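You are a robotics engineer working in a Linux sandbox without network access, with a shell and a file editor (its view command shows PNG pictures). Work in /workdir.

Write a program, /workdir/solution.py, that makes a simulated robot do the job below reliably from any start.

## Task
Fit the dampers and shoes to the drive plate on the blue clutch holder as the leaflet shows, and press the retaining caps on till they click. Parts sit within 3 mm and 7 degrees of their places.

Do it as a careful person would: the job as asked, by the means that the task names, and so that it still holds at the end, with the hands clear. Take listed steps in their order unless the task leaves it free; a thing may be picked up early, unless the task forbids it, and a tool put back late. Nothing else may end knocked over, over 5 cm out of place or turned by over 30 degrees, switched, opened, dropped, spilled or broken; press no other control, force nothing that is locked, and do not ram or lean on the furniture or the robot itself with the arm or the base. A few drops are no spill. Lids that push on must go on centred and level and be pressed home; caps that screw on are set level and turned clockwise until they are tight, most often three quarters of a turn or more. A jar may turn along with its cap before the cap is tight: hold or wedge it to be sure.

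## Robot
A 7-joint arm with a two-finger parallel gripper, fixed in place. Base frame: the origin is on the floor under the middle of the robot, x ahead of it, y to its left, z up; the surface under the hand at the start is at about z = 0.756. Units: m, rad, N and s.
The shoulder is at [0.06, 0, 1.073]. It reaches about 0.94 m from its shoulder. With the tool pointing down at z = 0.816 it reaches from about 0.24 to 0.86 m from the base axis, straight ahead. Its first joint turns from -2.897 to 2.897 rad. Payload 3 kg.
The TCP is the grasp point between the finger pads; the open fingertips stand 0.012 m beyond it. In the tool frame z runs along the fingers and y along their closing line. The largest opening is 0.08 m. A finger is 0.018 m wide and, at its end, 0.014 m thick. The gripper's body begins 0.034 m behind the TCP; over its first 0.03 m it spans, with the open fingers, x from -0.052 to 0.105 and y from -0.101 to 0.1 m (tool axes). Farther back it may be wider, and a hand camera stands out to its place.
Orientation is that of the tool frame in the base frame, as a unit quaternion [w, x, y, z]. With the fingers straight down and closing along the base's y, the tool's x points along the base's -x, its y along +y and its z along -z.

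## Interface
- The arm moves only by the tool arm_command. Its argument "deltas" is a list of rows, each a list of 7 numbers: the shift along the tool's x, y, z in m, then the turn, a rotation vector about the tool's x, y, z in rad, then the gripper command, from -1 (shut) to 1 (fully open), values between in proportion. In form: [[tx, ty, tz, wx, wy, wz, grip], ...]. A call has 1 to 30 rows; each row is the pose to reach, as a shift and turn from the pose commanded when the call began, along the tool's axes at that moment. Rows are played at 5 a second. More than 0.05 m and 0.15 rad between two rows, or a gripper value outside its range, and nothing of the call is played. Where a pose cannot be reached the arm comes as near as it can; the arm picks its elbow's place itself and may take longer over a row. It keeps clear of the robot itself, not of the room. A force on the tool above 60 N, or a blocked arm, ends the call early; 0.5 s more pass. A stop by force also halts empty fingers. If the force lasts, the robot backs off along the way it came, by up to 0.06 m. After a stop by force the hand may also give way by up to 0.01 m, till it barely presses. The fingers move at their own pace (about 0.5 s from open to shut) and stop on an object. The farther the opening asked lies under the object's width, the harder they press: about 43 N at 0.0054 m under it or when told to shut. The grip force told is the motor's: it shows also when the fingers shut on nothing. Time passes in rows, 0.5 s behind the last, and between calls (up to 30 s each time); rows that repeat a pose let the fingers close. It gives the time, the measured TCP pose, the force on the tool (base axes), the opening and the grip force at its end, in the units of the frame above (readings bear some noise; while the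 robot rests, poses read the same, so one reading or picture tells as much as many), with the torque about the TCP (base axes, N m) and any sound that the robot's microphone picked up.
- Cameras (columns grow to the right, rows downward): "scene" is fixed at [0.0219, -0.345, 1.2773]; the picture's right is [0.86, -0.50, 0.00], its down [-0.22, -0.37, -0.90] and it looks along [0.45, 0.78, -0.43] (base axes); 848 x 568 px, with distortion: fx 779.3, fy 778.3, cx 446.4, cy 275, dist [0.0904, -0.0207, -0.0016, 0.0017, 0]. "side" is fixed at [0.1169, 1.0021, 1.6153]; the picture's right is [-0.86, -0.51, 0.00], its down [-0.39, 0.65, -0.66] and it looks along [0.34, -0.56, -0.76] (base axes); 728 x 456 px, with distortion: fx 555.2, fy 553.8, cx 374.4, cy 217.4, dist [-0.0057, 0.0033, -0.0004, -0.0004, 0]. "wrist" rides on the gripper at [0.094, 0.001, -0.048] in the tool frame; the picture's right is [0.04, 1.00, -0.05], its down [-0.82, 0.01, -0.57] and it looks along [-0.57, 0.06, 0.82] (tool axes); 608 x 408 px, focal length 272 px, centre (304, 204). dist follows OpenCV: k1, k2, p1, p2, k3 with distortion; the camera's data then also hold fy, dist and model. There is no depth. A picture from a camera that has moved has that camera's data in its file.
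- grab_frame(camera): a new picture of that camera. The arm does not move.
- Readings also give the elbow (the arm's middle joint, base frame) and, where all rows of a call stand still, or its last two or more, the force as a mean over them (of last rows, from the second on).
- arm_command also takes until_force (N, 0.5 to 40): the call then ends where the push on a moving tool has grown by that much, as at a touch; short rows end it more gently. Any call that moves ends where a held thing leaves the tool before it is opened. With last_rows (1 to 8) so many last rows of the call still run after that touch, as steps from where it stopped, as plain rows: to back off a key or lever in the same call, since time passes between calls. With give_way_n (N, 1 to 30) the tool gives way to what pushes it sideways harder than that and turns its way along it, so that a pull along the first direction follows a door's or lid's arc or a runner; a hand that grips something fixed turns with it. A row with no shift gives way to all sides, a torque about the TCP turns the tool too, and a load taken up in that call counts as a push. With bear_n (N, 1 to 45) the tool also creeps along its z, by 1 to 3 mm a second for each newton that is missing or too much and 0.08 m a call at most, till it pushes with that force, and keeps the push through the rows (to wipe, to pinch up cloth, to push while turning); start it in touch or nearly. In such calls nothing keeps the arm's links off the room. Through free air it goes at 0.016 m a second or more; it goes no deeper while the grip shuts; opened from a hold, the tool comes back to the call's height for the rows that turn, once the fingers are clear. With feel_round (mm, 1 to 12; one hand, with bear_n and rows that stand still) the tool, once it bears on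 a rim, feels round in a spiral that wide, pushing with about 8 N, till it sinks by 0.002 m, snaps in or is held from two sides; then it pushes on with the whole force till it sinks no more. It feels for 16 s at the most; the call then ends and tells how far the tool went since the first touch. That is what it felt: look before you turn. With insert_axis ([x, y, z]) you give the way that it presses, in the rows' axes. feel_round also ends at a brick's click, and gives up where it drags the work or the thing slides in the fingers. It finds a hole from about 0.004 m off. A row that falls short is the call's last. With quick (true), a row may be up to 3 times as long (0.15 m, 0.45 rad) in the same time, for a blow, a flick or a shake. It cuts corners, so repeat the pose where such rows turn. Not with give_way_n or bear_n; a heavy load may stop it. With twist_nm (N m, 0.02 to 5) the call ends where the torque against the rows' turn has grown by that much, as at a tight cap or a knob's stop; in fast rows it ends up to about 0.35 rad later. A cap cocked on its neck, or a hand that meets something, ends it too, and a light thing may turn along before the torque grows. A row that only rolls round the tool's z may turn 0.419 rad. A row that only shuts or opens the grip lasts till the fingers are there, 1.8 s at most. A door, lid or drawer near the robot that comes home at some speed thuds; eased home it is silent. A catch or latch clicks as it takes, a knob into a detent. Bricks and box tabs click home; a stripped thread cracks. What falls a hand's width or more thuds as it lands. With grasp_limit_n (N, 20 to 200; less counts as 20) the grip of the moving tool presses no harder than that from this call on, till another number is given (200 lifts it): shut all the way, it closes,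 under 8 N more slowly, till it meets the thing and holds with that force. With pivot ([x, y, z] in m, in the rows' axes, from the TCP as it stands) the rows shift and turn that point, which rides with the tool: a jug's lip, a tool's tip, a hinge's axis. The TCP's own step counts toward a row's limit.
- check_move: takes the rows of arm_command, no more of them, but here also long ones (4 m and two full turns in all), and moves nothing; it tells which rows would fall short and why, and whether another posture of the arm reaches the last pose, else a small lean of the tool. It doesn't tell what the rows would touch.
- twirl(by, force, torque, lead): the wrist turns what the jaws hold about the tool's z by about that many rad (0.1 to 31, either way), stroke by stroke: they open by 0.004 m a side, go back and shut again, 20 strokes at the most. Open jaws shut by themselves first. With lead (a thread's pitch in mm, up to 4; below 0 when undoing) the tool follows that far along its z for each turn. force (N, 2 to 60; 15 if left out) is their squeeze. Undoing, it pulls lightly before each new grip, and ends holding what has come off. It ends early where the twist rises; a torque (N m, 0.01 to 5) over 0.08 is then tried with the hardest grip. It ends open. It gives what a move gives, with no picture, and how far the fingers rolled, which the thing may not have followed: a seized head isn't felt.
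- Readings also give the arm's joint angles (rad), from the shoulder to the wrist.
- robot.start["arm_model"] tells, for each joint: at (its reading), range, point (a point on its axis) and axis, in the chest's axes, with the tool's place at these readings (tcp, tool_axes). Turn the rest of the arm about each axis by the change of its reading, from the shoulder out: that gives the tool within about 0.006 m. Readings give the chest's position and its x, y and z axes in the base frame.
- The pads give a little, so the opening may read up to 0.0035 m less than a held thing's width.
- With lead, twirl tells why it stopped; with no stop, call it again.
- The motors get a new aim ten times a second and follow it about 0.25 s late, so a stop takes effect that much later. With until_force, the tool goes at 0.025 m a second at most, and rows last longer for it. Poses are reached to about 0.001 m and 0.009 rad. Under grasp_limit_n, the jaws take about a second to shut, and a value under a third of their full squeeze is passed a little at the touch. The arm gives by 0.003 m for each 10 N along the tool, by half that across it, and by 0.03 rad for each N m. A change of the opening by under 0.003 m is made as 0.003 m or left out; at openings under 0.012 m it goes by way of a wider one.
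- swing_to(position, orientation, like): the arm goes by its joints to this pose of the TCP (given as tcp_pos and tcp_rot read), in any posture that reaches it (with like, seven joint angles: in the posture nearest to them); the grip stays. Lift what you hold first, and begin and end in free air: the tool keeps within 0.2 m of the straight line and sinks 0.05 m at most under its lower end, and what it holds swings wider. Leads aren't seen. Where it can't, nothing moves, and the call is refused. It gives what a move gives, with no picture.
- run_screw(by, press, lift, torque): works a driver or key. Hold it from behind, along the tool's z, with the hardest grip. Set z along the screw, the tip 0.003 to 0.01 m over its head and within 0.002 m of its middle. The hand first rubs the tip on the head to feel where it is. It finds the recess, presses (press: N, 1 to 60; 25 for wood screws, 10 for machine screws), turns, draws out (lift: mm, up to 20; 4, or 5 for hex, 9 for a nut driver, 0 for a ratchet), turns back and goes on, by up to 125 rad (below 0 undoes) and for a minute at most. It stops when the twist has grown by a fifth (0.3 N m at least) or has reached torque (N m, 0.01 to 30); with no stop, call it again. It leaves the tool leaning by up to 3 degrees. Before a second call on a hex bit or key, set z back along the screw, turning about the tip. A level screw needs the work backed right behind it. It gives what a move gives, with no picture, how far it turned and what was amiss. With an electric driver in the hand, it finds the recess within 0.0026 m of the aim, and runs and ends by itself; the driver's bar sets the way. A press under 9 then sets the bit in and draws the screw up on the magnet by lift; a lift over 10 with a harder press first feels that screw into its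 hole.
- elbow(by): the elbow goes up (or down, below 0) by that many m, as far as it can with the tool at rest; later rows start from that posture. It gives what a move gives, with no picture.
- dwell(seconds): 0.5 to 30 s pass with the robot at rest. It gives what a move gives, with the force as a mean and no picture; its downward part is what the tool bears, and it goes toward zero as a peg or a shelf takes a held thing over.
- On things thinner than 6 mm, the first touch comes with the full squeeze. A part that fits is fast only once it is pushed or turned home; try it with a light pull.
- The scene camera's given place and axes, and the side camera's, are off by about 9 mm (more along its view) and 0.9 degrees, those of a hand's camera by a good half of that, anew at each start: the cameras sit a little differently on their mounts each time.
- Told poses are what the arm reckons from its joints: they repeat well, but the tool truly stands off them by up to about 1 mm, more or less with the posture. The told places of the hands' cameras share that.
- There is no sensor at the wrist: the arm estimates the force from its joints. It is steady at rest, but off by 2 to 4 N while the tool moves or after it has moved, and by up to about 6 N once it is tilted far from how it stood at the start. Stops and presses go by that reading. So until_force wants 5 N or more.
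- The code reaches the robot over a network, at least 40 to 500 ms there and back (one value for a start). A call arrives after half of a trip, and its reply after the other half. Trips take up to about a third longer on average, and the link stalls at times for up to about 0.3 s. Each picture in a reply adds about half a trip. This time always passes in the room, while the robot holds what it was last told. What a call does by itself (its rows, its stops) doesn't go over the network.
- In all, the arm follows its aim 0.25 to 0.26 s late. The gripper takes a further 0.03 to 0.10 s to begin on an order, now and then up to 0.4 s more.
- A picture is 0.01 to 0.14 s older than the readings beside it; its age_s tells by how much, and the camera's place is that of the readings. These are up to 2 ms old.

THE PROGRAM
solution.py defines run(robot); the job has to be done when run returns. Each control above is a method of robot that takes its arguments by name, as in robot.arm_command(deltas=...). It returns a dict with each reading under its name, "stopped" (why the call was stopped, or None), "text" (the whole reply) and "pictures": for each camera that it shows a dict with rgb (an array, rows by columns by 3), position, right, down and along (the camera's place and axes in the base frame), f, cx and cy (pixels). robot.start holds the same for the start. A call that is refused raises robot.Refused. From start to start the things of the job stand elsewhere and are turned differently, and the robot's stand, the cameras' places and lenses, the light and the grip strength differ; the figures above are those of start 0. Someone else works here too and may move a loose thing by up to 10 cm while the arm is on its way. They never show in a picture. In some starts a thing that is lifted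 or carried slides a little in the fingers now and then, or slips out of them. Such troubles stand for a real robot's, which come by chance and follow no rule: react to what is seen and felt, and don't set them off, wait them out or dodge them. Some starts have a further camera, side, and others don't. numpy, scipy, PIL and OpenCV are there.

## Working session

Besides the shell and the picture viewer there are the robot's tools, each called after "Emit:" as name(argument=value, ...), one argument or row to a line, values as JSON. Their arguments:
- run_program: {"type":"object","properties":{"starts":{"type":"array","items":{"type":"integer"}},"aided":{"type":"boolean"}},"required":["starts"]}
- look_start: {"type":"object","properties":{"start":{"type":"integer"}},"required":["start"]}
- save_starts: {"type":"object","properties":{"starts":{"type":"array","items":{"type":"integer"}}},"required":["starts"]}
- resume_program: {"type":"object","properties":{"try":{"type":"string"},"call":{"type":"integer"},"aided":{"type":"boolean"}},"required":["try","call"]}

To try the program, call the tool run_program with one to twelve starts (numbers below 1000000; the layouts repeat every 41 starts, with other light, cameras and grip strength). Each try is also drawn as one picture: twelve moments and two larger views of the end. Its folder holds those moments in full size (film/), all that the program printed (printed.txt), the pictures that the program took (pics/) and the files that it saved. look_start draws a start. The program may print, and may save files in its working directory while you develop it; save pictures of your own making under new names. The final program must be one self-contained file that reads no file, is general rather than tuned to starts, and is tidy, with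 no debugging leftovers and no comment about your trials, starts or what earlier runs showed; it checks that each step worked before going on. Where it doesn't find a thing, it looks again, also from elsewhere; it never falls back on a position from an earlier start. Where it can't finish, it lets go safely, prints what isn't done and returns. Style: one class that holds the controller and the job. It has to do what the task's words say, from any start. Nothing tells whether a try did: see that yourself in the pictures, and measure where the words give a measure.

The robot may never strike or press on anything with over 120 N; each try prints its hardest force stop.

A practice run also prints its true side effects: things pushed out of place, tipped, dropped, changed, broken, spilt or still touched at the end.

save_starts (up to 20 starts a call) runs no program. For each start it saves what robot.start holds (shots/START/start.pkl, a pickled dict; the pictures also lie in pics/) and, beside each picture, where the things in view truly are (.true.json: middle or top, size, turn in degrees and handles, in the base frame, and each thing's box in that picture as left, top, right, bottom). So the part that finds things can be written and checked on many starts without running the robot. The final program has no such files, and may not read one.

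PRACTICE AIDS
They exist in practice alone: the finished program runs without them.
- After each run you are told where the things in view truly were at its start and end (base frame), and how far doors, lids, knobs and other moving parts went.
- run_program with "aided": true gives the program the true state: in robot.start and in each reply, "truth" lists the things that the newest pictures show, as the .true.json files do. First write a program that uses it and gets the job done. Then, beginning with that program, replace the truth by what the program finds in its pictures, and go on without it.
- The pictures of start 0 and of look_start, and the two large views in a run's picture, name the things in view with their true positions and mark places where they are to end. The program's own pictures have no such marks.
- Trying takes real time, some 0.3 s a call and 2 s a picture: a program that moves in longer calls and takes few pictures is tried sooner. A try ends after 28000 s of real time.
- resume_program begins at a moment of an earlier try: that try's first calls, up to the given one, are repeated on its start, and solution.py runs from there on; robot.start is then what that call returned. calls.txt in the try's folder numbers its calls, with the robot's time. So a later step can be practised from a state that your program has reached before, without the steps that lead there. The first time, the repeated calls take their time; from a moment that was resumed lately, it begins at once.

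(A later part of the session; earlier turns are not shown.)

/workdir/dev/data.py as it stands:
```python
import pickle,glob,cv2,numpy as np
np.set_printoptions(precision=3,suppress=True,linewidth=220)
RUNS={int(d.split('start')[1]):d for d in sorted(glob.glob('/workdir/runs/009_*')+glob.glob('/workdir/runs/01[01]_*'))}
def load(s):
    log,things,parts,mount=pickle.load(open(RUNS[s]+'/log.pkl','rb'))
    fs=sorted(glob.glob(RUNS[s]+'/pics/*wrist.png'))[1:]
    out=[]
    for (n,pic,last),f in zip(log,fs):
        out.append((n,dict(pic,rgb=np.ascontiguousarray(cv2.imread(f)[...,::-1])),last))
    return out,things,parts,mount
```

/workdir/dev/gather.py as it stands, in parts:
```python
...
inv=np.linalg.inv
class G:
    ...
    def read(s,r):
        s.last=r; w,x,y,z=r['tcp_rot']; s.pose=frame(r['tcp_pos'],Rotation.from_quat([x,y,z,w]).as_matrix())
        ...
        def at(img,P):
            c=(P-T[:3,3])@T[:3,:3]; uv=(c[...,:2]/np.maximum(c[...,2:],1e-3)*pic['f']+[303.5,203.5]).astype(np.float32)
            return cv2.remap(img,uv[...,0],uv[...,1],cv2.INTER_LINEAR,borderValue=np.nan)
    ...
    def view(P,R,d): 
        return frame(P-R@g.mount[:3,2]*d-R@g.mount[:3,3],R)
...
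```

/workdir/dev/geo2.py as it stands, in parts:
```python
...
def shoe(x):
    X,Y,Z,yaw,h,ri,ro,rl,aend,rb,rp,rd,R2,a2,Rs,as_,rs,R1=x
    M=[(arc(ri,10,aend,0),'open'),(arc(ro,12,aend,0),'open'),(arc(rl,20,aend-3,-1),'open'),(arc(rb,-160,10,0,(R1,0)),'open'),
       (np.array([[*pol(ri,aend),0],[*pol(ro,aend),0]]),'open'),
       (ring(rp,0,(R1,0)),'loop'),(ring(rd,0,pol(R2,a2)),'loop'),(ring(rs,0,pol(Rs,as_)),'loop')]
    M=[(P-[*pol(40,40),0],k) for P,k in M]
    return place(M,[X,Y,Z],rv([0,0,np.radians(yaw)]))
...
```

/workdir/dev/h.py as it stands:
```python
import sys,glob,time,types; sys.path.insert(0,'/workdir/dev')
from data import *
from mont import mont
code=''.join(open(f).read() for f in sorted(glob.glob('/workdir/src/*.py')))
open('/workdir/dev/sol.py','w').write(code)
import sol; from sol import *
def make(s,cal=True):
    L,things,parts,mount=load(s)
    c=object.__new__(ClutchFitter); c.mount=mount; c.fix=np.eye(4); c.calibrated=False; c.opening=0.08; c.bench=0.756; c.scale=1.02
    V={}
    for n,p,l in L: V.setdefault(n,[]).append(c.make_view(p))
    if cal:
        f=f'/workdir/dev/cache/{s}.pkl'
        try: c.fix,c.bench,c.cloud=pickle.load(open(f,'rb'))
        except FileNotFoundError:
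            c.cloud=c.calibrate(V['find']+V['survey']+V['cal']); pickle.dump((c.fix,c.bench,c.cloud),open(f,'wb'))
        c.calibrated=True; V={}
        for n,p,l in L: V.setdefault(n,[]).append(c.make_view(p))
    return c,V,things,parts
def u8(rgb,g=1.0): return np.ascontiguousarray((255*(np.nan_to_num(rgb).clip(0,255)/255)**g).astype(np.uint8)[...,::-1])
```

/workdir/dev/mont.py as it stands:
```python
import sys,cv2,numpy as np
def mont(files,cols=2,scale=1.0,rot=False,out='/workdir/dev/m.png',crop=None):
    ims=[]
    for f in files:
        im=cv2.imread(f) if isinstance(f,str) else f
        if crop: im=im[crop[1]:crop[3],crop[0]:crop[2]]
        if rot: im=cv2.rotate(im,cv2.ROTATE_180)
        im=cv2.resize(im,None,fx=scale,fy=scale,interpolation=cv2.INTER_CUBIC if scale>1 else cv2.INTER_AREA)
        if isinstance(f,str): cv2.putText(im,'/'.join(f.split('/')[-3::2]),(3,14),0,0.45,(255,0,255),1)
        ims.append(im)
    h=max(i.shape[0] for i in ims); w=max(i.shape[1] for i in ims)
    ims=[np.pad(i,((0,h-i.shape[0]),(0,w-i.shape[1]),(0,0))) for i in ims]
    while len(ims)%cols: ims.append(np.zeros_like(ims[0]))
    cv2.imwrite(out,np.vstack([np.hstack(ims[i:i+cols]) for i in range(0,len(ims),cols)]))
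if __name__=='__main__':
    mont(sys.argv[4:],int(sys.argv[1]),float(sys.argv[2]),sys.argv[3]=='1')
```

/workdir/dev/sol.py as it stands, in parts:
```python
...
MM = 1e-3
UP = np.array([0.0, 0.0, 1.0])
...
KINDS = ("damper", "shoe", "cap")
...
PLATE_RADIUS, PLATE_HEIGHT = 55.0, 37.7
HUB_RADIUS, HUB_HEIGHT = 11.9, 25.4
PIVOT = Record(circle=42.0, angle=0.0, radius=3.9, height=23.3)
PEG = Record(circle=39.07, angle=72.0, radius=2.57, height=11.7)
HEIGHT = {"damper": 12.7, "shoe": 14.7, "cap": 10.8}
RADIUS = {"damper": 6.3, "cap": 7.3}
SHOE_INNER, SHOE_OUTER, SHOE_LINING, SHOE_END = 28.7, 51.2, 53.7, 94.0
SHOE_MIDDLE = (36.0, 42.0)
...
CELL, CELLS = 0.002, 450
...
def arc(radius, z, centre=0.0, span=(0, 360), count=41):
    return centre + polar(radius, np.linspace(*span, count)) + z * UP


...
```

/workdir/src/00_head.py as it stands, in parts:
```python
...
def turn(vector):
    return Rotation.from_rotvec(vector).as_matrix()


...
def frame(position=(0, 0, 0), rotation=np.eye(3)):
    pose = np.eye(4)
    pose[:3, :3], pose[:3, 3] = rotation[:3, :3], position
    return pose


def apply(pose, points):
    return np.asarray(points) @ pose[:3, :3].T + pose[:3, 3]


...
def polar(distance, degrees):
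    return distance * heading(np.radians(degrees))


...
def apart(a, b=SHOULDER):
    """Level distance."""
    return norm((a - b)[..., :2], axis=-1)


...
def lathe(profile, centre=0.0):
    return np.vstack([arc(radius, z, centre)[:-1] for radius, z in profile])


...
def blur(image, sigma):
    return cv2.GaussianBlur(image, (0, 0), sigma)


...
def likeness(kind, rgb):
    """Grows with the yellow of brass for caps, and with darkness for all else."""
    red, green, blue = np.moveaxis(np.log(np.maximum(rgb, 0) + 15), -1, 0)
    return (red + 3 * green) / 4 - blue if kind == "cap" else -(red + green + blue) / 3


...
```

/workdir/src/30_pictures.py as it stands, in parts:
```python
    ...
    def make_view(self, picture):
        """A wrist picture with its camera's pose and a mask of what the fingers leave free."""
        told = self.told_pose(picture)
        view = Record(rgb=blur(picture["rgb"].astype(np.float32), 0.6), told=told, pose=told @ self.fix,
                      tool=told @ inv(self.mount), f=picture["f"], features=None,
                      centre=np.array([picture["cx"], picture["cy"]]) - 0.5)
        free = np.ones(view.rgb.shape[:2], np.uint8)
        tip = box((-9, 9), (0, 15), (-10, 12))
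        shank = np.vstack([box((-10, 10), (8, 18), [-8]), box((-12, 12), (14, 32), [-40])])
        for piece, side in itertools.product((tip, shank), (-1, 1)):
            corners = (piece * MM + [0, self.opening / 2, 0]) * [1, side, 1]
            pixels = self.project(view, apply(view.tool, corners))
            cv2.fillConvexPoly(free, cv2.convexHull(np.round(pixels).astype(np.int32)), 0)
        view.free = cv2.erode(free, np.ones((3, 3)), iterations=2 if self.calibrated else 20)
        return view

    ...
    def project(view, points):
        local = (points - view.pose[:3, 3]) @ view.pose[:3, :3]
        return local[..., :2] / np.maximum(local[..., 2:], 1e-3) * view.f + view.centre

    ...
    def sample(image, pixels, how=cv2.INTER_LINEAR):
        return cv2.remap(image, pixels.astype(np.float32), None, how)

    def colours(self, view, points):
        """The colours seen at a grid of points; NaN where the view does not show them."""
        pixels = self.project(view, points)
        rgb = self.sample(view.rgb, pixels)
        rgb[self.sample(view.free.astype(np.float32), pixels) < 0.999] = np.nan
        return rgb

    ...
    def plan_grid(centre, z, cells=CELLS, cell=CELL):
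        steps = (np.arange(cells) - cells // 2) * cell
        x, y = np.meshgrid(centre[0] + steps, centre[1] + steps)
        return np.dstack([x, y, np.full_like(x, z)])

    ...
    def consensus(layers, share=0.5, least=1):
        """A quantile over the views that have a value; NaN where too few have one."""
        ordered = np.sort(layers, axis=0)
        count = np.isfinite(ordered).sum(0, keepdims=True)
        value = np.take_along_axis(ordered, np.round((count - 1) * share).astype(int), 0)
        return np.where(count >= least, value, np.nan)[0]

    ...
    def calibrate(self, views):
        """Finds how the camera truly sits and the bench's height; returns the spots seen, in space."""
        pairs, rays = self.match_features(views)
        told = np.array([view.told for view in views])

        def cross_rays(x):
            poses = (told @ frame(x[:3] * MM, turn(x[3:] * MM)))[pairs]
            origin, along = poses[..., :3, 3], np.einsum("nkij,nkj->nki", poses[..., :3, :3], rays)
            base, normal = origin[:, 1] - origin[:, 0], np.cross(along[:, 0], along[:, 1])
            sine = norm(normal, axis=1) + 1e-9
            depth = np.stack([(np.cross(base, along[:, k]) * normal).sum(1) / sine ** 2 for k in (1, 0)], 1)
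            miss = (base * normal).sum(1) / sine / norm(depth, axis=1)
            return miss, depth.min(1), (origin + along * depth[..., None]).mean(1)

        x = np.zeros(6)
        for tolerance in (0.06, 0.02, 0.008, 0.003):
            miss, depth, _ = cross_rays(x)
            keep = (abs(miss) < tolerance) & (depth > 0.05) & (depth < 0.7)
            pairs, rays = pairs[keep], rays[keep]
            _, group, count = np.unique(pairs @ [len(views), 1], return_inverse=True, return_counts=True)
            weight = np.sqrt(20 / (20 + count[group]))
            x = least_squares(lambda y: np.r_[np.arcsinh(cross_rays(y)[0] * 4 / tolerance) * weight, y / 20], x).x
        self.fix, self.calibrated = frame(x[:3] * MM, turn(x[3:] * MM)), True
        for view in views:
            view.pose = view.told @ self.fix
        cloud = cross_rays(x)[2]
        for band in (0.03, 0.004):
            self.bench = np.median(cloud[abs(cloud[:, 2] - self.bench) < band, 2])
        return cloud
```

View /workdir/dev/m.png

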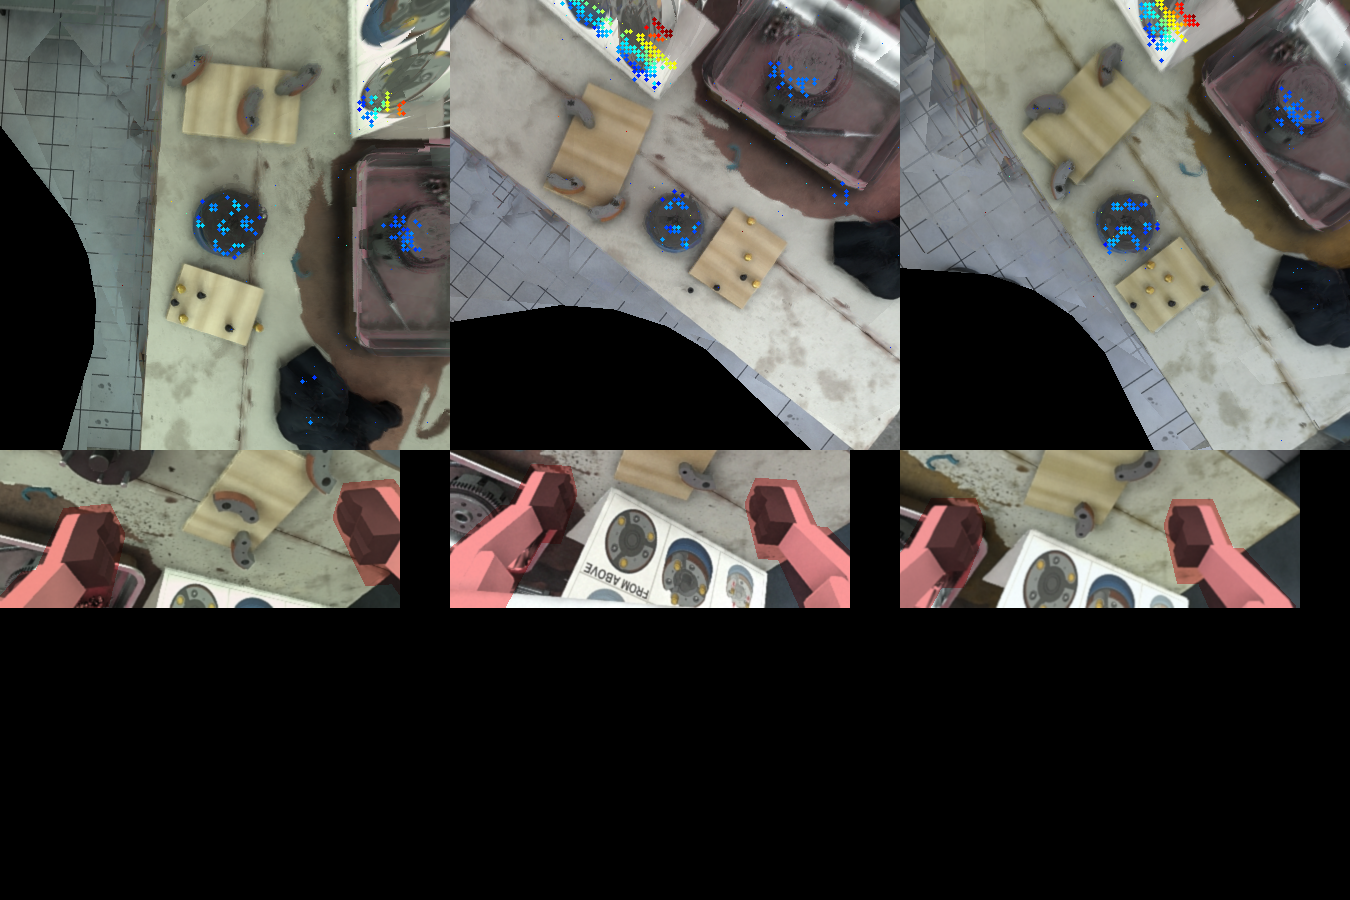

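```bash
cd /workdir && python - <<'E'
import re
p='src/30_pictures.py'; s=open(p).read()
s=s.replace("view.free = cv2.erode(free, np.ones((3, 3)), iterations=2 if self.calibrated else 20)","view.free = cv2.erode(free, np.ones((5, 5)))")
s=s.replace("self.fix, self.calibrated = frame(x[:3] * MM, turn(x[3:] * MM)), True","self.fix = frame(x[:3] * MM, turn(x[3:] * MM))")
open(p,'w').write(s)
E
cat > src/40_shapes.py <<'E'

    # ------------------------------------------------------------------ shapes
    # A shape has edges, (points, is a convex body whose outline counts), and solids,
    # upright cylinders (x, y, bottom, top, radius) that hide what is behind them.

    def scaled(self, edges, solids, origin=(0, 0, 0)):
        size = self.scale * MM
        x, y, z = origin
        return Record(edges=[((points - origin) * size, body) for points, body in edges],
                      solids=(np.array(solids) - [x, y, z, z, 0]) * size)

    @staticmethod
    def shoe_outline(z):
        pivot, peg = polar(PIVOT.circle, PIVOT.angle), polar(PEG.circle, PEG.angle)
        end = np.linspace(polar(SHOE_INNER, SHOE_END), polar(SHOE_OUTER, SHOE_END), 20) + z * UP
        return [arc(SHOE_INNER, z, span=(10, SHOE_END)), arc(10.6, z, pivot, (-160, 10)), end,
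                arc(SHOE_OUTER, z, span=(12, SHOE_END), count=60), arc(6.85, z, peg), arc(4.1, z, pivot, count=25),
                arc(1.75, z, polar(35.1, 34), count=13)]

    def part_shape(self, kind):
        """A part about its middle."""
        height = HEIGHT[kind]
        if kind == "shoe":
            lines = self.shoe_outline(height) + [arc(SHOE_LINING, height - 1, span=(20, 91))]
            solids = [(*polar(40, angle)[:2], 0, height, 11.2) for angle in range(14, 79, 8)]
            solids.append((PIVOT.circle, 0, 0, height, 10.6))
            return self.scaled([(line, False) for line in lines], solids, polar(*SHOE_MIDDLE) + height / 2 * UP)
        radius = RADIUS[kind]
        if kind == "damper":
            profile = [(radius - 0.6, 0), (radius, 0.6), (radius, height - 0.6), (radius - 0.6, height)]
            rings = [arc(2.8, 0), arc(2.8, height)]
        else:
            profile = [(radius, 0), (radius, height - 2), (radius - 2, height)]
            rings = [arc(4.0, 0), arc(radius, 0), arc(radius - 2, height)]
        return self.scaled([(lathe(profile), True)] + [(ring, False) for ring in rings],
                           [(0, 0, 0, height, radius)], height / 2 * UP)

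    def holder_shape(self, fitted=()):
        """The drive plate about the middle of its top, with the fitted (kind, station) on it."""
        edges = [(arc(PLATE_RADIUS, 0, count=121), False), (arc(HUB_RADIUS, HUB_HEIGHT), False)]
        solids = [(0, 0, 0, HUB_HEIGHT, HUB_RADIUS)]
        for pin, station in itertools.product((PIVOT, PEG), range(3)):
            foot = polar(pin.circle, pin.angle + 120 * station)
            tip = (pin.radius - 0.9, pin.height)
            edges.append((lathe([(pin.radius, 0), (pin.radius, pin.height - 0.9), tip], foot), True))
            edges.append((arc(*tip, foot), False))
            solids.append((*foot[:2], 0, pin.height, pin.radius))
        shape = self.scaled(edges, solids)
        for kind, station in fitted:
            seat, solids = self.seat(kind, station), self.part_shape(kind).solids
            placed = np.c_[apply(seat, solids[:, :3]), solids[:, 3] + seat[2, 3], solids[:, 4] + 2 * MM]
            shape.solids = np.vstack([shape.solids, placed])
        return shape

    def seat(self, kind, station):
        """Where a part belongs, in the drive plate's frame."""
        pin = PEG if kind == "damper" else PIVOT
        middle = polar(*SHOE_MIDDLE) if kind == "shoe" else polar(pin.circle, pin.angle)
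        middle = middle + UP * (HEIGHT[kind] / 2 + HEIGHT["shoe"] * (kind == "cap"))
        return frame(rotation=turn(UP * station * 2 * np.pi / 3)) @ frame(middle * self.scale * MM)
E
cat > src/50_spot.py <<'E'

    # ------------------------------------------------------------------ finding things roughly

    @staticmethod
    def peaks(score, least, spacing, most=6):
        """Cells of the best separate maxima of a map."""
        score, found = np.nan_to_num(score).astype(np.float32), []
        while len(found) < most and score.max() > least:
            row, column = np.unravel_index(score.argmax(), score.shape)
            found.append((row, column))
            cv2.circle(score, (int(column), int(row)), spacing, 0, -1)
        return found

    @staticmethod
    def edge_field(rgb):
        """Edges as complex numbers: twice their direction, and a size that levels off at 1."""
        logs = np.log(np.maximum(rgb, 0) + 15)
        slope = np.gradient(logs, axis=1) + 1j * np.gradient(logs, axis=0)
        field = (slope ** 2).mean(2)
        return np.nan_to_num(field / (abs(field) + 0.04 ** 2)).astype(np.complex64)

    @staticmethod
    def outline_match(spectrum, lines, cell):
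        """How well lines about the origin lie along the edges, for each cell as that origin."""
        pattern, length = np.zeros(spectrum.shape[-2:], np.complex64), 0
        for line in lines:
            step = np.diff(line[:, 0] + 1j * line[:, 1])
            column, row = np.round((line[1:, :2] + line[:-1, :2]) / 2 / cell).astype(int).T
            np.add.at(pattern, (row, column), -step ** 2 / abs(step))
            length += abs(step).sum()
        return fft.ifft2(spectrum * fft.fft2(pattern).conj()).real / length

    def spot_holder(self, view):
        """Places where one picture shows a dark disc on a blue base, with their scores."""
        cell = 0.003
        grid = self.plan_grid(view.tool[:3, 3], self.bench + PLATE_HEIGHT * self.scale * MM, 360, cell)
        spectrum = fft.fft2(self.edge_field(self.colours(view, grid)))
        rims = [arc(radius, 0, count=121) for radius in np.arange(0.047, 0.067, 0.002)]
        roundness = np.max([self.outline_match(spectrum, [rim], cell) for rim in rims], 0)
        found = []
        for index in self.peaks(roundness * (apart(grid) < 0.9), 0.2, 8, 15):
            centre = grid[index]
            offset = view.pose[:3, 3] - centre
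            near = np.degrees(np.arctan2(offset[1], offset[0]))
            rings = [arc(0.042, 0, centre), arc(0.075, 0, centre, (near + 90, near + 270))]
            rings += [arc(0.058, z, centre, (near - 40, near + 40)) for z in (-0.02, -0.028, -0.036)]
            rgb = self.consensus(self.colours(view, np.stack(rings, 1))) + 10
            darkness, blueness = likeness("holder", rgb), np.log(rgb[:, 2] / rgb[:, 0])
            cues = np.clip([darkness[0] - darkness[1], blueness[2:].max() - blueness[1]], 0, 0.5) / 0.5
            found.append(Record(score=np.nan_to_num(roundness[index] * cues.prod()), place=centre))
        return found

    def spot_small(self, kind, views, centre, floors, cells=CELLS):
        """Places where the views agree on a small black or brass thing standing on one of the floors."""
        scores = []
        for floor in floors:
            grid = self.plan_grid(centre, floor + 0.006, cells)
            layers = [likeness(kind, self.colours(view, grid)) for view in views]
            core = blur(self.consensus(layers, 0.3, min(3, len(views) - 1)), 1.0)
            ring = np.round(polar(0.016 / CELL, np.arange(0, 360, 30))[:, :2]).astype(int)
            scores.append(np.nan_to_num(core - self.consensus([np.roll(core, step, (0, 1)) for step in ring], 0.7)))
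        best, level = np.max(scores, 0), np.argmax(scores, 0)
        return [Record(kind=kind, score=best[index], pose=frame([*grid[index][:2], floors[level[index]] + 0.006]))
                for index in self.peaks(best * (apart(grid) < 0.93), 0.2, 6, 10)]

    def spot_shoes(self, views, centre, floors, cells=CELLS):
        """Poses where the views agree on the outline of a shoe's top."""
        fields, tops = [], np.array(floors) + HEIGHT["shoe"] * self.scale * MM
        for top in tops:
            grid = self.plan_grid(centre, top, cells)
            layers = np.array([self.colours(view, grid) for view in views])
            count = np.maximum(np.isfinite(layers[..., 0]).sum(0), min(4, len(views)))
            fields.append(sum(map(self.edge_field, layers)) / count.astype(np.float32))
        darkness = likeness("shoe", self.consensus(layers))
        spectrum, yaws = fft.fft2(np.array(fields)), np.radians(np.arange(0, 360, 5))
        outline = [line for line, _ in self.part_shape("shoe").edges[:-1]]
        best, choice = np.zeros((cells, cells)), np.zeros((cells, cells, 2))
        for yaw in yaws:
            scores = self.outline_match(spectrum, [line @ turn(UP * yaw).T for line in outline], CELL)
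            for top, score in zip(tops, scores):
                choice[score > best] = yaw, top
                best = np.maximum(best, score)
        found = []
        bands = np.stack([arc(r, 0, -polar(*SHOE_MIDDLE), (5, 85)) for r in (40, 17, 66)], 1) * self.scale * MM
        for index in self.peaks(best * (apart(grid) < 0.97), 0.2, 12, 25):
            yaw, top = choice[index]
            pose = frame([*grid[index][:2], top - HEIGHT["shoe"] / 2 * self.scale * MM], turn(UP * yaw))
            body, *sides = self.consensus(self.sample(darkness, (apply(pose, bands) - grid[0, 0])[..., :2] / CELL))
            contrast = np.nan_to_num(np.clip((body - max(sides)) / 0.25, 0.3, 1))
            found.append(Record(kind="shoe", score=best[index] * contrast, pose=pose))
        return sorted(found, key=lambda shoe: -shoe.score)
E
rm dev/cache/*; cat > dev/t6.py <<'E'
from h import *
NAME={'damper':'rubber damper','cap':'retaining cap','shoe':'clutch shoe'}
for s in (list(map(int,sys.argv[1:])) or sorted(RUNS)):
    c,V,things,parts=make(s,False); H=np.array(things[0]['centre']); out=f'{s} H'
    t=time.time()
    for v in V['find']:
        f=c.spot_holder(v); 
        out+=' %.2f/%.2f'%(max([k.score for k in f if apart(k.place,H)<0.04]+[0]),max([k.score for k in f if apart(k.place,H)>0.04]+[0]))
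    c,V,things,parts=make(s); t=time.time(); res={}
    for kind in KINDS:
        T=np.array([p['centre'] for p in parts if p['name']==NAME[kind]])
        f=c.spot_shoes(V['survey'],H,c.bench+np.array([0,.005,.01])) if kind=='shoe' else c.spot_small(kind,V['survey'],H,c.bench+np.array([0,.01]))
        res[kind]=f
        f=[k for k in f if apart(k.pose[:3,3],H)>0.062]
        d=np.array([apart(k.pose[:3,3],T) for k in f]); tol=0.012 if kind=='shoe' else 0.005
        out+=f' | {kind} '+' '.join('%.2f'%max([k.score for k,e in zip(f,d[:,j]) if e<tol]+[0]) for j in range(3))+' /%.2f'%max([k.score for k,e in zip(f,d.min(1)) if e>tol]+[0])
    pickle.dump(res,open(f'/workdir/dev/cache/spot{s}.pkl','wb'))
    print(out,'%.1fs'%(time.time()-t),flush=True)
E
cd dev && python t6.py 2>&1 | grep -v Warn
```

```text
  return np.nan_to_num(field / (abs(field) + 0.04 ** 2)).astype(np.complex64)
0 H 0.17/0.00 0.05/0.04 | damper 1.12 1.07 1.28 /0.69 | shoe 0.71 0.21 0.21 /0.28 | cap 0.53 0.51 0.64 /0.31 1.5s
1 H 0.75/0.27 | damper 1.58 1.03 1.10 /0.69 | shoe 0.22 0.24 0.23 /0.28 | cap 0.34 0.35 0.32 /0.00 1.5s
2 H 0.89/0.04 0.79/0.03 | damper 1.12 0.97 1.19 /0.80 | shoe 0.16 0.17 0.18 /0.29 | cap 0.47 0.53 0.59 /0.24 1.6s
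4 H 0.77/0.02 0.85/0.00 | damper 1.25 1.42 1.10 /0.78 | shoe 0.26 0.20 0.19 /0.29 | cap 0.83 0.71 0.72 /0.00 1.6s
5 H 0.84/0.06 0.57/0.16 | damper 1.21 1.13 1.13 /0.87 | shoe 0.21 0.21 0.15 /0.29 | cap 0.56 0.57 0.58 /0.44 1.6s
6 H 0.70/0.34 0.62/0.07 | damper 0.90 1.24 0.91 /0.98 | shoe 0.20 0.21 0.44 /0.25 | cap 0.63 0.65 0.61 /0.24 1.6s
8 H 0.52/0.03 0.54/0.03 | damper 0.96 1.07 1.34 /1.02 | shoe 0.20 0.21 0.20 /0.27 | cap 0.62 0.57 0.67 /0.27 1.6s
9 H 0.00/0.21 0.60/0.01 0.00/0.00 0.47/0.08 | damper 0.91 0.97 0.87 /0.90 | shoe 0.17 0.19 0.18 /0.29 | cap 0.40 0.47 0.35 /0.22 1.5s
11 H 0.76/0.06 0.70/0.02 | damper 1.00 1.11 1.03 /1.01 | shoe 0.31 0.20 0.20 /0.25 | cap 0.37 0.39 0.36 /0.28 1.5s
12 H 0.21/0.24 0.18/0.06 | damper 0.93 1.06 0.95 /0.93 | shoe 0.18 0.19 0.18 /0.25 | cap 0.39 0.37 0.36 /0.27 1.4s
13 H 0.84/0.17 0.86/0.13 | damper 1.03 1.16 0.97 /0.48 | shoe 0.50 0.18 0.20 /0.28 | cap 0.48 0.36 0.38 /0.00 1.4s
15 H 0.83/0.03 0.74/0.00 | damper 0.98 1.08 1.05 /0.68 | shoe 0.21 0.19 0.22 /0.27 | cap 0.83 0.91 0.80 /0.23 1.5s
19 H 0.77/0.40 0.82/0.03 | damper 1.00 1.08 1.09 /0.76 | shoe 0.32 0.21 0.18 /0.27 | cap 0.49 0.55 0.48 /0.00 1.5s
20 H 0.88/0.07 0.75/0.03 | damper 1.01 1.06 1.15 /1.04 | shoe 0.20 0.23 0.21 /0.24 | cap 0.57 0.56 0.76 /0.21 1.6s
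21 H 0.66/0.42 0.48/0.05 | damper 1.27 1.24 1.32 /1.56 | shoe 0.16 0.18 0.73 /0.32 | cap 0.46 0.00 0.49 /0.54 1.5s
22 H 0.72/0.14 | damper 1.07 1.15 1.09 /0.62 | shoe 0.43 0.24 0.18 /0.35 | cap 0.41 0.43 0.41 /0.00 1.6s
23 H 0.33/0.27 0.68/0.05 | damper 0.81 1.06 0.82 /0.84 | shoe 0.16 0.21 0.21 /0.29 | cap 0.36 0.47 0.48 /0.00 1.6s
27 H 0.73/0.07 0.35/0.33 | damper 1.13 0.92 1.08 /0.92 | shoe 0.18 0.54 0.20 /0.26 | cap 0.33 0.34 0.32 /0.32 1.6s
28 H 0.03/0.04 0.86/0.07 | damper 1.17 1.02 1.25 /0.76 | shoe 0.13 0.35 0.17 /0.28 | cap 0.54 0.46 0.47 /0.32 1.6s
29 H 0.84/0.04 0.76/0.01 | damper 0.00 0.00 1.03 /0.63 | shoe 0.46 0.21 0.35 /0.28 | cap 0.44 0.50 0.43 /0.00 1.5s
30 H 0.00/0.85 0.00/0.87 | damper 1.09 1.00 1.19 /0.77 | shoe 0.18 0.19 0.19 /0.28 | cap 0.60 0.64 0.70 /0.22 1.5s
31 H 0.48/0.51 0.64/0.02 | damper 0.90 0.89 0.99 /0.77 | shoe 0.18 0.26 0.00 /0.40 | cap 0.40 0.37 0.32 /0.22 1.6s
32 H 0.61/0.34 0.78/0.29 | damper 0.97 0.00 1.06 /1.34 | shoe 0.15 0.16 0.17 /0.26 | cap 0.50 0.42 0.46 /0.00 1.5s
34 H 0.76/0.15 0.19/0.01 | damper 1.10 1.14 1.16 /0.75 | shoe 0.33 0.18 0.16 /0.28 | cap 0.44 0.53 0.60 /0.36 1.4s
35 H 0.85/0.24 0.36/0.09 | damper 0.87 0.00 0.97 /0.71 | shoe 0.25 0.20 0.60 /0.28 | cap 0.45 0.39 0.42 /0.00 1.5s
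36 H 0.49/0.01 0.09/0.32 | damper 0.82 0.88 0.88 /0.68 | shoe 0.15 0.17 0.16 /0.27 | cap 0.47 0.32 0.31 /0.00 1.5s
39 H 0.85/0.43 0.56/0.02 | damper 1.00 1.00 1.03 /0.88 | shoe 0.18 0.19 0.21 /0.28 | cap 0.38 0.40 0.41 /0.22 1.5s
40 H 0.76/0.32 0.72/0.12 | damper 1.14 1.02 0.00 /1.38 | shoe 0.60 0.29 0.54 /0.25 | cap 0.53 0.48 0.46 /0.25 1.5s
```

```bash
cd /workdir/dev && cat > t7.py <<'E'
from h import *
ims=[]
for s in map(int,sys.argv[1:]):
    c,V,things,parts=make(s); H=np.array(things[0]['centre']); res=pickle.load(open(f'cache/spot{s}.pkl','rb'))
    G=c.plan_grid(H,c.bench+.016,500,0.0014)
    im=u8(c.consensus([c.colours(v,G) for v in V['survey']])); px=lambda P:np.round((np.array(P)-G[0,0])[...,:2]/0.0014).astype(np.int32)
    for k in res['shoe'][:8]:
        cv2.polylines(im,[px(apply(k.pose,l)) for l,_ in c.part_shape('shoe').edges],False,(0,0,255))
    for kind,col in(('damper',(0,255,0)),('cap',(255,0,0))):
        for k in res[kind][:6]: cv2.circle(im,px(k.pose[:3,3]).tolist(),9,col); cv2.putText(im,'%.2f'%k.score,px(k.pose[:3,3]+.012).tolist(),0,.35,col)
    for p in parts: cv2.drawMarker(im,px(p['centre']).tolist(),(255,0,255),0,5)
    cv2.putText(im,str(s),(5,20),0,.7,(255,0,255)); ims.append(im)
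mont(ims,3,1)
E
python t7.py 29 35 40 32 21 8
```

```text
(no output)
```

View /workdir/dev/m.png

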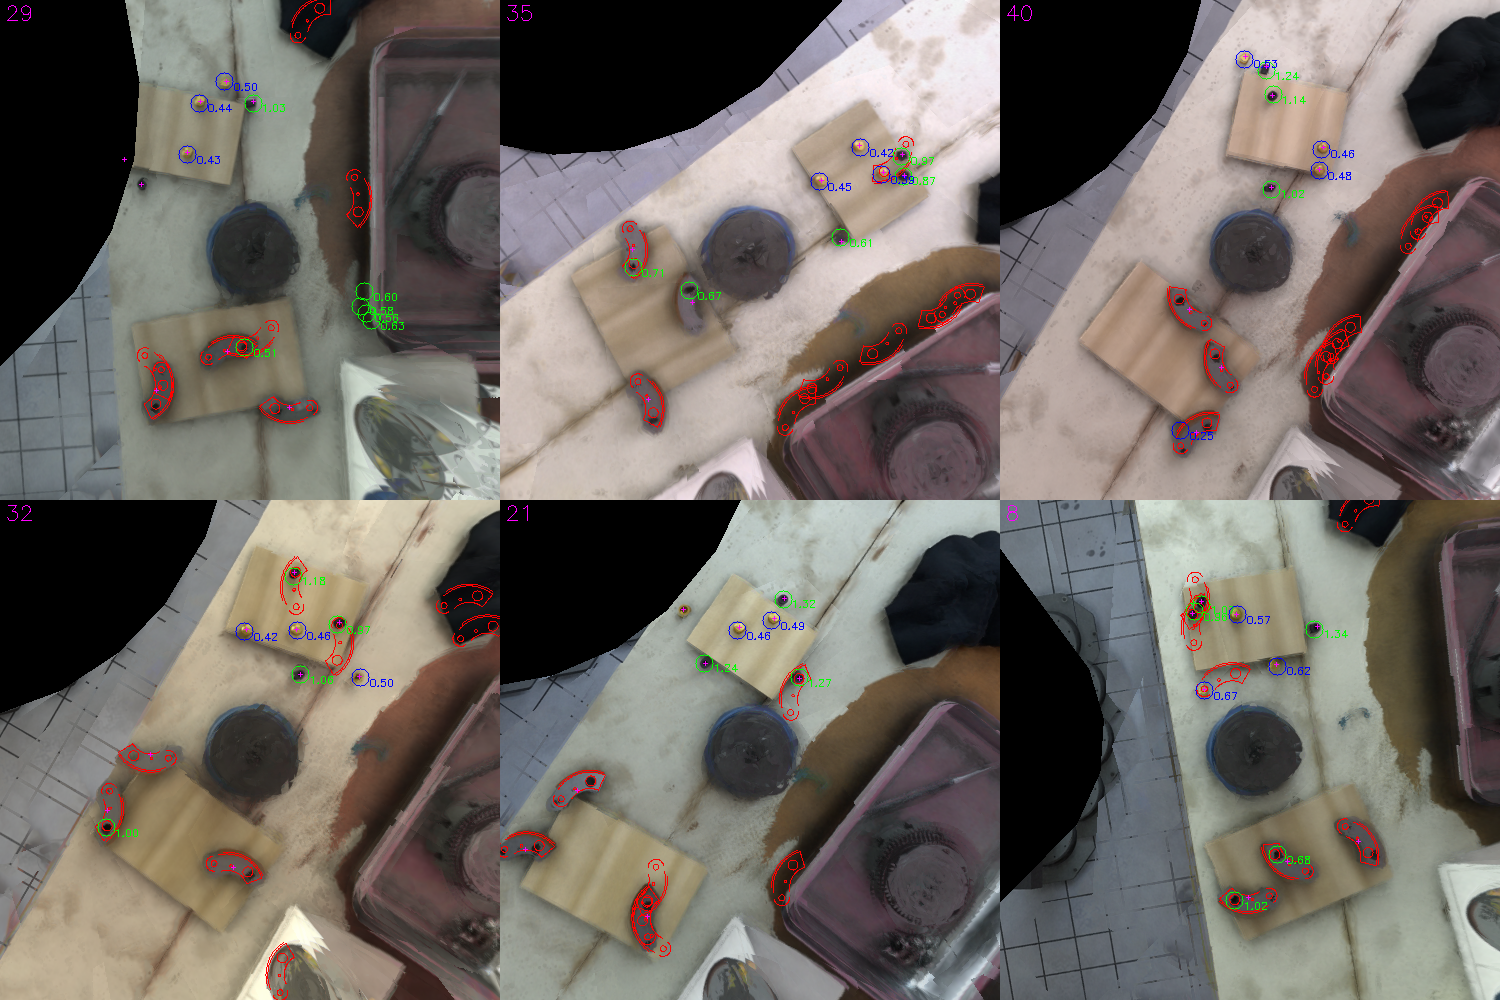

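```bash
cd /workdir && python - <<'E'
p='src/50_spot.py'; s=open(p).read()
a=s.index('        darkness = likeness("shoe"'); b=s.index('        spectrum, yaws')
s=s[:a]+s[b:]
a=s.index('        found = []\n        bands')
s=s[:a]+'''        return [Record(kind="shoe", score=best[index],
                       pose=frame([*grid[index][:2], choice[index][1] - height / 2], turn(UP * choice[index][0])))
                for index in self.peaks(best * (apart(grid) < 0.97), 0.3, 16)]
'''
s=s.replace('''        fields, tops = [], np.array(floors) + HEIGHT["shoe"] * self.scale * MM
''','''        height = HEIGHT["shoe"] * self.scale * MM
        fields, tops = [], np.array(floors) + height
''')
s=s.replace('''        field = (slope ** 2).mean(2)
        return np.nan_to_num(field / (abs(field) + 0.04 ** 2)).astype(np.complex64)''','''        field = np.nan_to_num((slope ** 2).mean(2))
        return (field / (abs(field) + 0.04 ** 2)).astype(np.complex64)''')
s=s.replace("self.consensus(layers, 0.3, min(3, len(views) - 1))","self.consensus(layers, 0.2, min(3, len(views) - 1))")
open(p,'w').write(s)
E
cat > src/60_fit.py <<'E'

    # ------------------------------------------------------------------ fitting shapes to edges

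    @staticmethod
    def hidden(points, eye, solids):
        """Whether a solid stands between each point and the eye, all in the shape's frame."""
        ray, start = (eye - points)[:, None], points[:, None]
        rise = np.where(abs(ray[..., 2]) < 1e-9, 1e-9, ray[..., 2])
        ends = [(z - start[..., 2]) / rise for z in (solids[:, 2] + 0.1 * MM, solids[:, 3] - 0.1 * MM)]
        enter, leave = np.maximum(np.minimum(*ends), 0), np.maximum(*ends)
        offset = solids[:, :2] - start[..., :2]
        nearest = (offset * ray[..., :2]).sum(2) / ((ray[..., :2] ** 2).sum(2) + 1e-12)
        miss = norm(offset - ray[..., :2] * np.clip(nearest, enter, leave)[..., None], axis=2)
        return ((leave > enter) & (miss < solids[:, 4] - 0.3 * MM))

    def visible_edges(self, view, shape, pose):
        """Points along the edges in view: in the shape's frame, their picture normals, and if on an outline."""
        eye, found = apply(inv(pose), view.pose[:3, 3]), []
        for points, body in shape.edges:
            pixels, solids = self.project(view, apply(pose, points)), shape.solids
            if body:
                middle = points.mean(0)
                own = (apart(solids[:, :3], middle) < 0.1 * MM) & (solids[:, 4] < apart(points, middle).max() + MM)
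                order = cv2.convexHull(pixels.astype(np.float32), returnPoints=False).ravel()
                order = np.append(order, order[0])
                points, pixels, solids = points[order], pixels[order], solids[~own]
            step = np.diff(pixels, axis=0)
            length = norm(step, axis=1) + 1e-9
            way = np.r_[0, np.cumsum(length)]
            stops = np.arange(1, way[-1], max(2, way[-1] / 200))
            k = np.searchsorted(way, stops) - 1
            spots = points[k] + (points[k + 1] - points[k]) * ((stops - way[k]) / length[k])[:, None]
            rows = np.c_[spots, step[k, 1] / length[k], -step[k, 0] / length[k], np.full(len(k), body)]
            found.append(rows[~self.hidden(spots, eye, solids).any(1)])
        rows = np.vstack(found)
        if len(rows):
            pixels = self.project(view, apply(pose, rows[None, :, :3]))
            rows = rows[self.sample(view.free, pixels, cv2.INTER_NEAREST)[0] > 0]
        return rows[:, :3], rows[:, 3:5], rows[:, 5] > 0

    def seek_edges(self, view, pixels, normals, outline, width, kind):
        """Offset in pixels to the nearest clear edge along each normal, and how clear it is (0 to 1).

        With a kind, an outline's edge has to have that kind's colour on its inner side.
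        """
        reach = np.ceil(2.5 * width) + 2
        along = np.arange(-reach, reach + 0.01, 0.25)
        profile = self.sample(view.rgb, pixels[:, None] + along[:, None] * normals[:, None], cv2.INTER_LANCZOS4)
        slope = 4 * gaussian_filter1d(profile, 2, axis=1, order=1)
        strength = norm(slope, axis=2) / np.sqrt(np.maximum(profile.mean(2), 0) + 10)
        if kind:
            fall = -4 * gaussian_filter1d(likeness(kind, profile[outline]), 3, axis=1, order=1)
            strength[outline] *= np.clip(fall / 0.06, 0, 1)
        peak = np.zeros_like(strength)
        middle = strength[:, 1:-1]
        peak[:, 1:-1] = middle * ((middle > strength[:, 2:]) & (middle >= strength[:, :-2]))
        k = np.argmax(np.sqrt(peak) * np.exp(-0.5 * (along / width) ** 2), 1).clip(1, len(along) - 2)
        before, at, after = (strength[np.arange(len(k)), k + step] for step in (-1, 0, 1))
        offset = along[k] + 0.25 * np.clip(0.5 * (before - after) / (before + after - 2 * at - 1e-9), -1, 1)
        return offset, at ** 2 / (at ** 2 + 0.8)

    def fit(self, views, shape, pose, spread, widths, kind=None, axes=np.eye(3)):
        """Draws a shape onto the edges in the views, searching ever less widely (pixels).

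        spread is the doubt about the given pose: shifts along and turns about the axes, and the scale.
        Returns the pose, the factor on the scale, and the share of edges that were found.
        """
        total, start, support = np.zeros(7), pose, 0.0
        for width in widths:
            pose = frame(start[:3, 3] + axes @ total[:3], turn(axes @ total[3:6]) @ start[:3, :3] * (1 + total[6]))
            normal = np.diag(np.maximum(spread, 1e-7) ** -2.0)
            pull, weights = -normal @ total, [np.zeros(10)]
            for view in views:
                points, normals, outline = self.visible_edges(view, shape, pose)
                if not len(points):
                    continue
                points = apply(pose, points)
                offset, clear = self.seek_edges(view, self.project(view, points), normals, outline, width, kind)
                weight = clear / (1 + (offset / (0.6 * width + 0.3)) ** 2) ** 2
                local = apply(inv(view.pose), points)
                slope = np.c_[normals, -(normals * local[:, :2]).sum(1) / local[:, 2]] * view.f / local[:, 2:]
                slope, arm = slope @ view.pose[:3, :3].T, points - pose[:3, 3]
                jacobian = np.c_[slope @ axes, np.cross(arm, slope) @ axes, (slope * arm).sum(1)]
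                normal += jacobian.T @ (jacobian * weight[:, None]) / width ** 2
                pull += jacobian.T @ (offset * weight) / width ** 2
                weights.append(weight)
            total += np.linalg.solve(normal, pull)
            support = np.concatenate(weights).mean()
        return Record(pose=frame(start[:3, 3] + axes @ total[:3], turn(axes @ total[3:6]) @ start[:3, :3]),
                      factor=1 + total[6], support=support)
E
cd dev && python t6.py 2>&1 | grep -v Warn | cut -d'|' -f2-
```

```text
 damper 1.13 1.07 1.04 /0.71 | shoe 0.71 0.70 0.69 /0.36 | cap 0.47 0.51 0.61 /0.31 1.6s
 damper 1.28 1.03 1.10 /0.56 | shoe 0.73 0.79 0.77 /0.31 | cap 0.34 0.35 0.32 /0.21 1.5s
 damper 1.06 0.91 1.14 /0.55 | shoe 0.54 0.57 0.60 /0.34 | cap 0.47 0.55 0.60 /0.23 1.6s
 damper 1.24 1.04 1.10 /0.78 | shoe 0.68 0.67 0.62 /0.32 | cap 0.83 0.71 0.70 /0.25 1.6s
 damper 1.13 1.06 1.04 /0.93 | shoe 0.69 0.69 0.50 /0.38 | cap 0.51 0.51 0.00 /0.56 1.5s
 damper 0.89 1.24 0.81 /0.98 | shoe 0.67 0.71 0.44 /0.38 | cap 0.63 0.59 0.56 /0.22 1.5s
 damper 0.96 1.07 1.25 /0.83 | shoe 0.68 0.71 0.66 /0.31 | cap 0.61 0.54 0.67 /0.25 1.5s
 damper 0.91 0.95 0.87 /0.65 | shoe 0.55 0.62 0.59 /0.00 | cap 0.37 0.47 0.35 /0.22 1.5s
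 damper 0.90 1.11 1.03 /1.01 | shoe 0.64 0.65 0.67 /0.35 | cap 0.35 0.38 0.36 /0.28 1.6s
 damper 0.93 1.06 0.95 /0.93 | shoe 0.59 0.65 0.59 /0.37 | cap 0.39 0.37 0.35 /0.27 1.6s
 damper 1.11 1.16 0.98 /0.50 | shoe 0.67 0.61 0.67 /0.00 | cap 0.48 0.35 0.37 /0.00 1.5s
 damper 0.93 1.03 0.97 /0.71 | shoe 0.72 0.63 0.73 /0.35 | cap 0.78 0.84 0.74 /0.23 1.5s
 damper 1.01 0.99 1.09 /0.76 | shoe 0.65 0.69 0.59 /0.33 | cap 0.49 0.51 0.47 /0.00 1.5s
 damper 1.02 0.98 1.15 /0.78 | shoe 0.67 0.77 0.70 /0.36 | cap 0.51 0.56 0.76 /0.21 1.5s
 damper 1.27 1.24 1.32 /0.88 | shoe 0.55 0.61 0.73 /0.39 | cap 0.46 0.00 0.49 /0.55 1.6s
 damper 1.05 1.15 1.09 /0.66 | shoe 0.70 0.79 0.59 /0.35 | cap 0.41 0.43 0.40 /0.00 1.6s
 damper 0.81 0.91 0.79 /0.66 | shoe 0.55 0.69 0.69 /0.32 | cap 0.36 0.46 0.44 /0.00 1.6s
 damper 1.08 0.92 1.02 /0.92 | shoe 0.61 0.69 0.67 /0.36 | cap 0.33 0.33 0.32 /0.31 1.6s
 damper 1.04 1.02 1.25 /0.62 | shoe 0.43 0.58 0.58 /0.30 | cap 0.53 0.46 0.47 /0.32 1.6s
 damper 0.00 0.00 1.03 /0.64 | shoe 0.53 0.71 0.35 /0.38 | cap 0.44 0.47 0.43 /0.00 1.6s
 damper 1.09 0.95 1.13 /0.77 | shoe 0.60 0.65 0.64 /0.31 | cap 0.60 0.61 0.67 /0.26 1.6s
 damper 0.87 0.89 0.96 /0.77 | shoe 0.60 0.62 0.00 /0.40 | cap 0.40 0.37 0.31 /0.21 1.6s
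 damper 0.87 0.00 0.97 /1.29 | shoe 0.49 0.54 0.58 /0.40 | cap 0.43 0.42 0.46 /0.00 1.7s
 damper 1.10 1.08 1.15 /0.69 | shoe 0.63 0.60 0.52 /0.31 | cap 0.42 0.51 0.60 /0.36 1.7s
 damper 0.87 0.00 0.97 /0.72 | shoe 0.62 0.66 0.60 /0.39 | cap 0.45 0.39 0.36 /0.21 1.6s
 damper 0.78 0.77 0.84 /0.69 | shoe 0.51 0.56 0.54 /0.40 | cap 0.47 0.33 0.31 /0.00 1.5s
 damper 1.00 1.02 1.00 /0.86 | shoe 0.60 0.62 0.72 /0.35 | cap 0.38 0.40 0.41 /0.22 1.6s
 damper 1.14 0.97 0.00 /1.24 | shoe 0.63 0.62 0.69 /0.43 | cap 0.45 0.46 0.44 /0.22 1.6s
```

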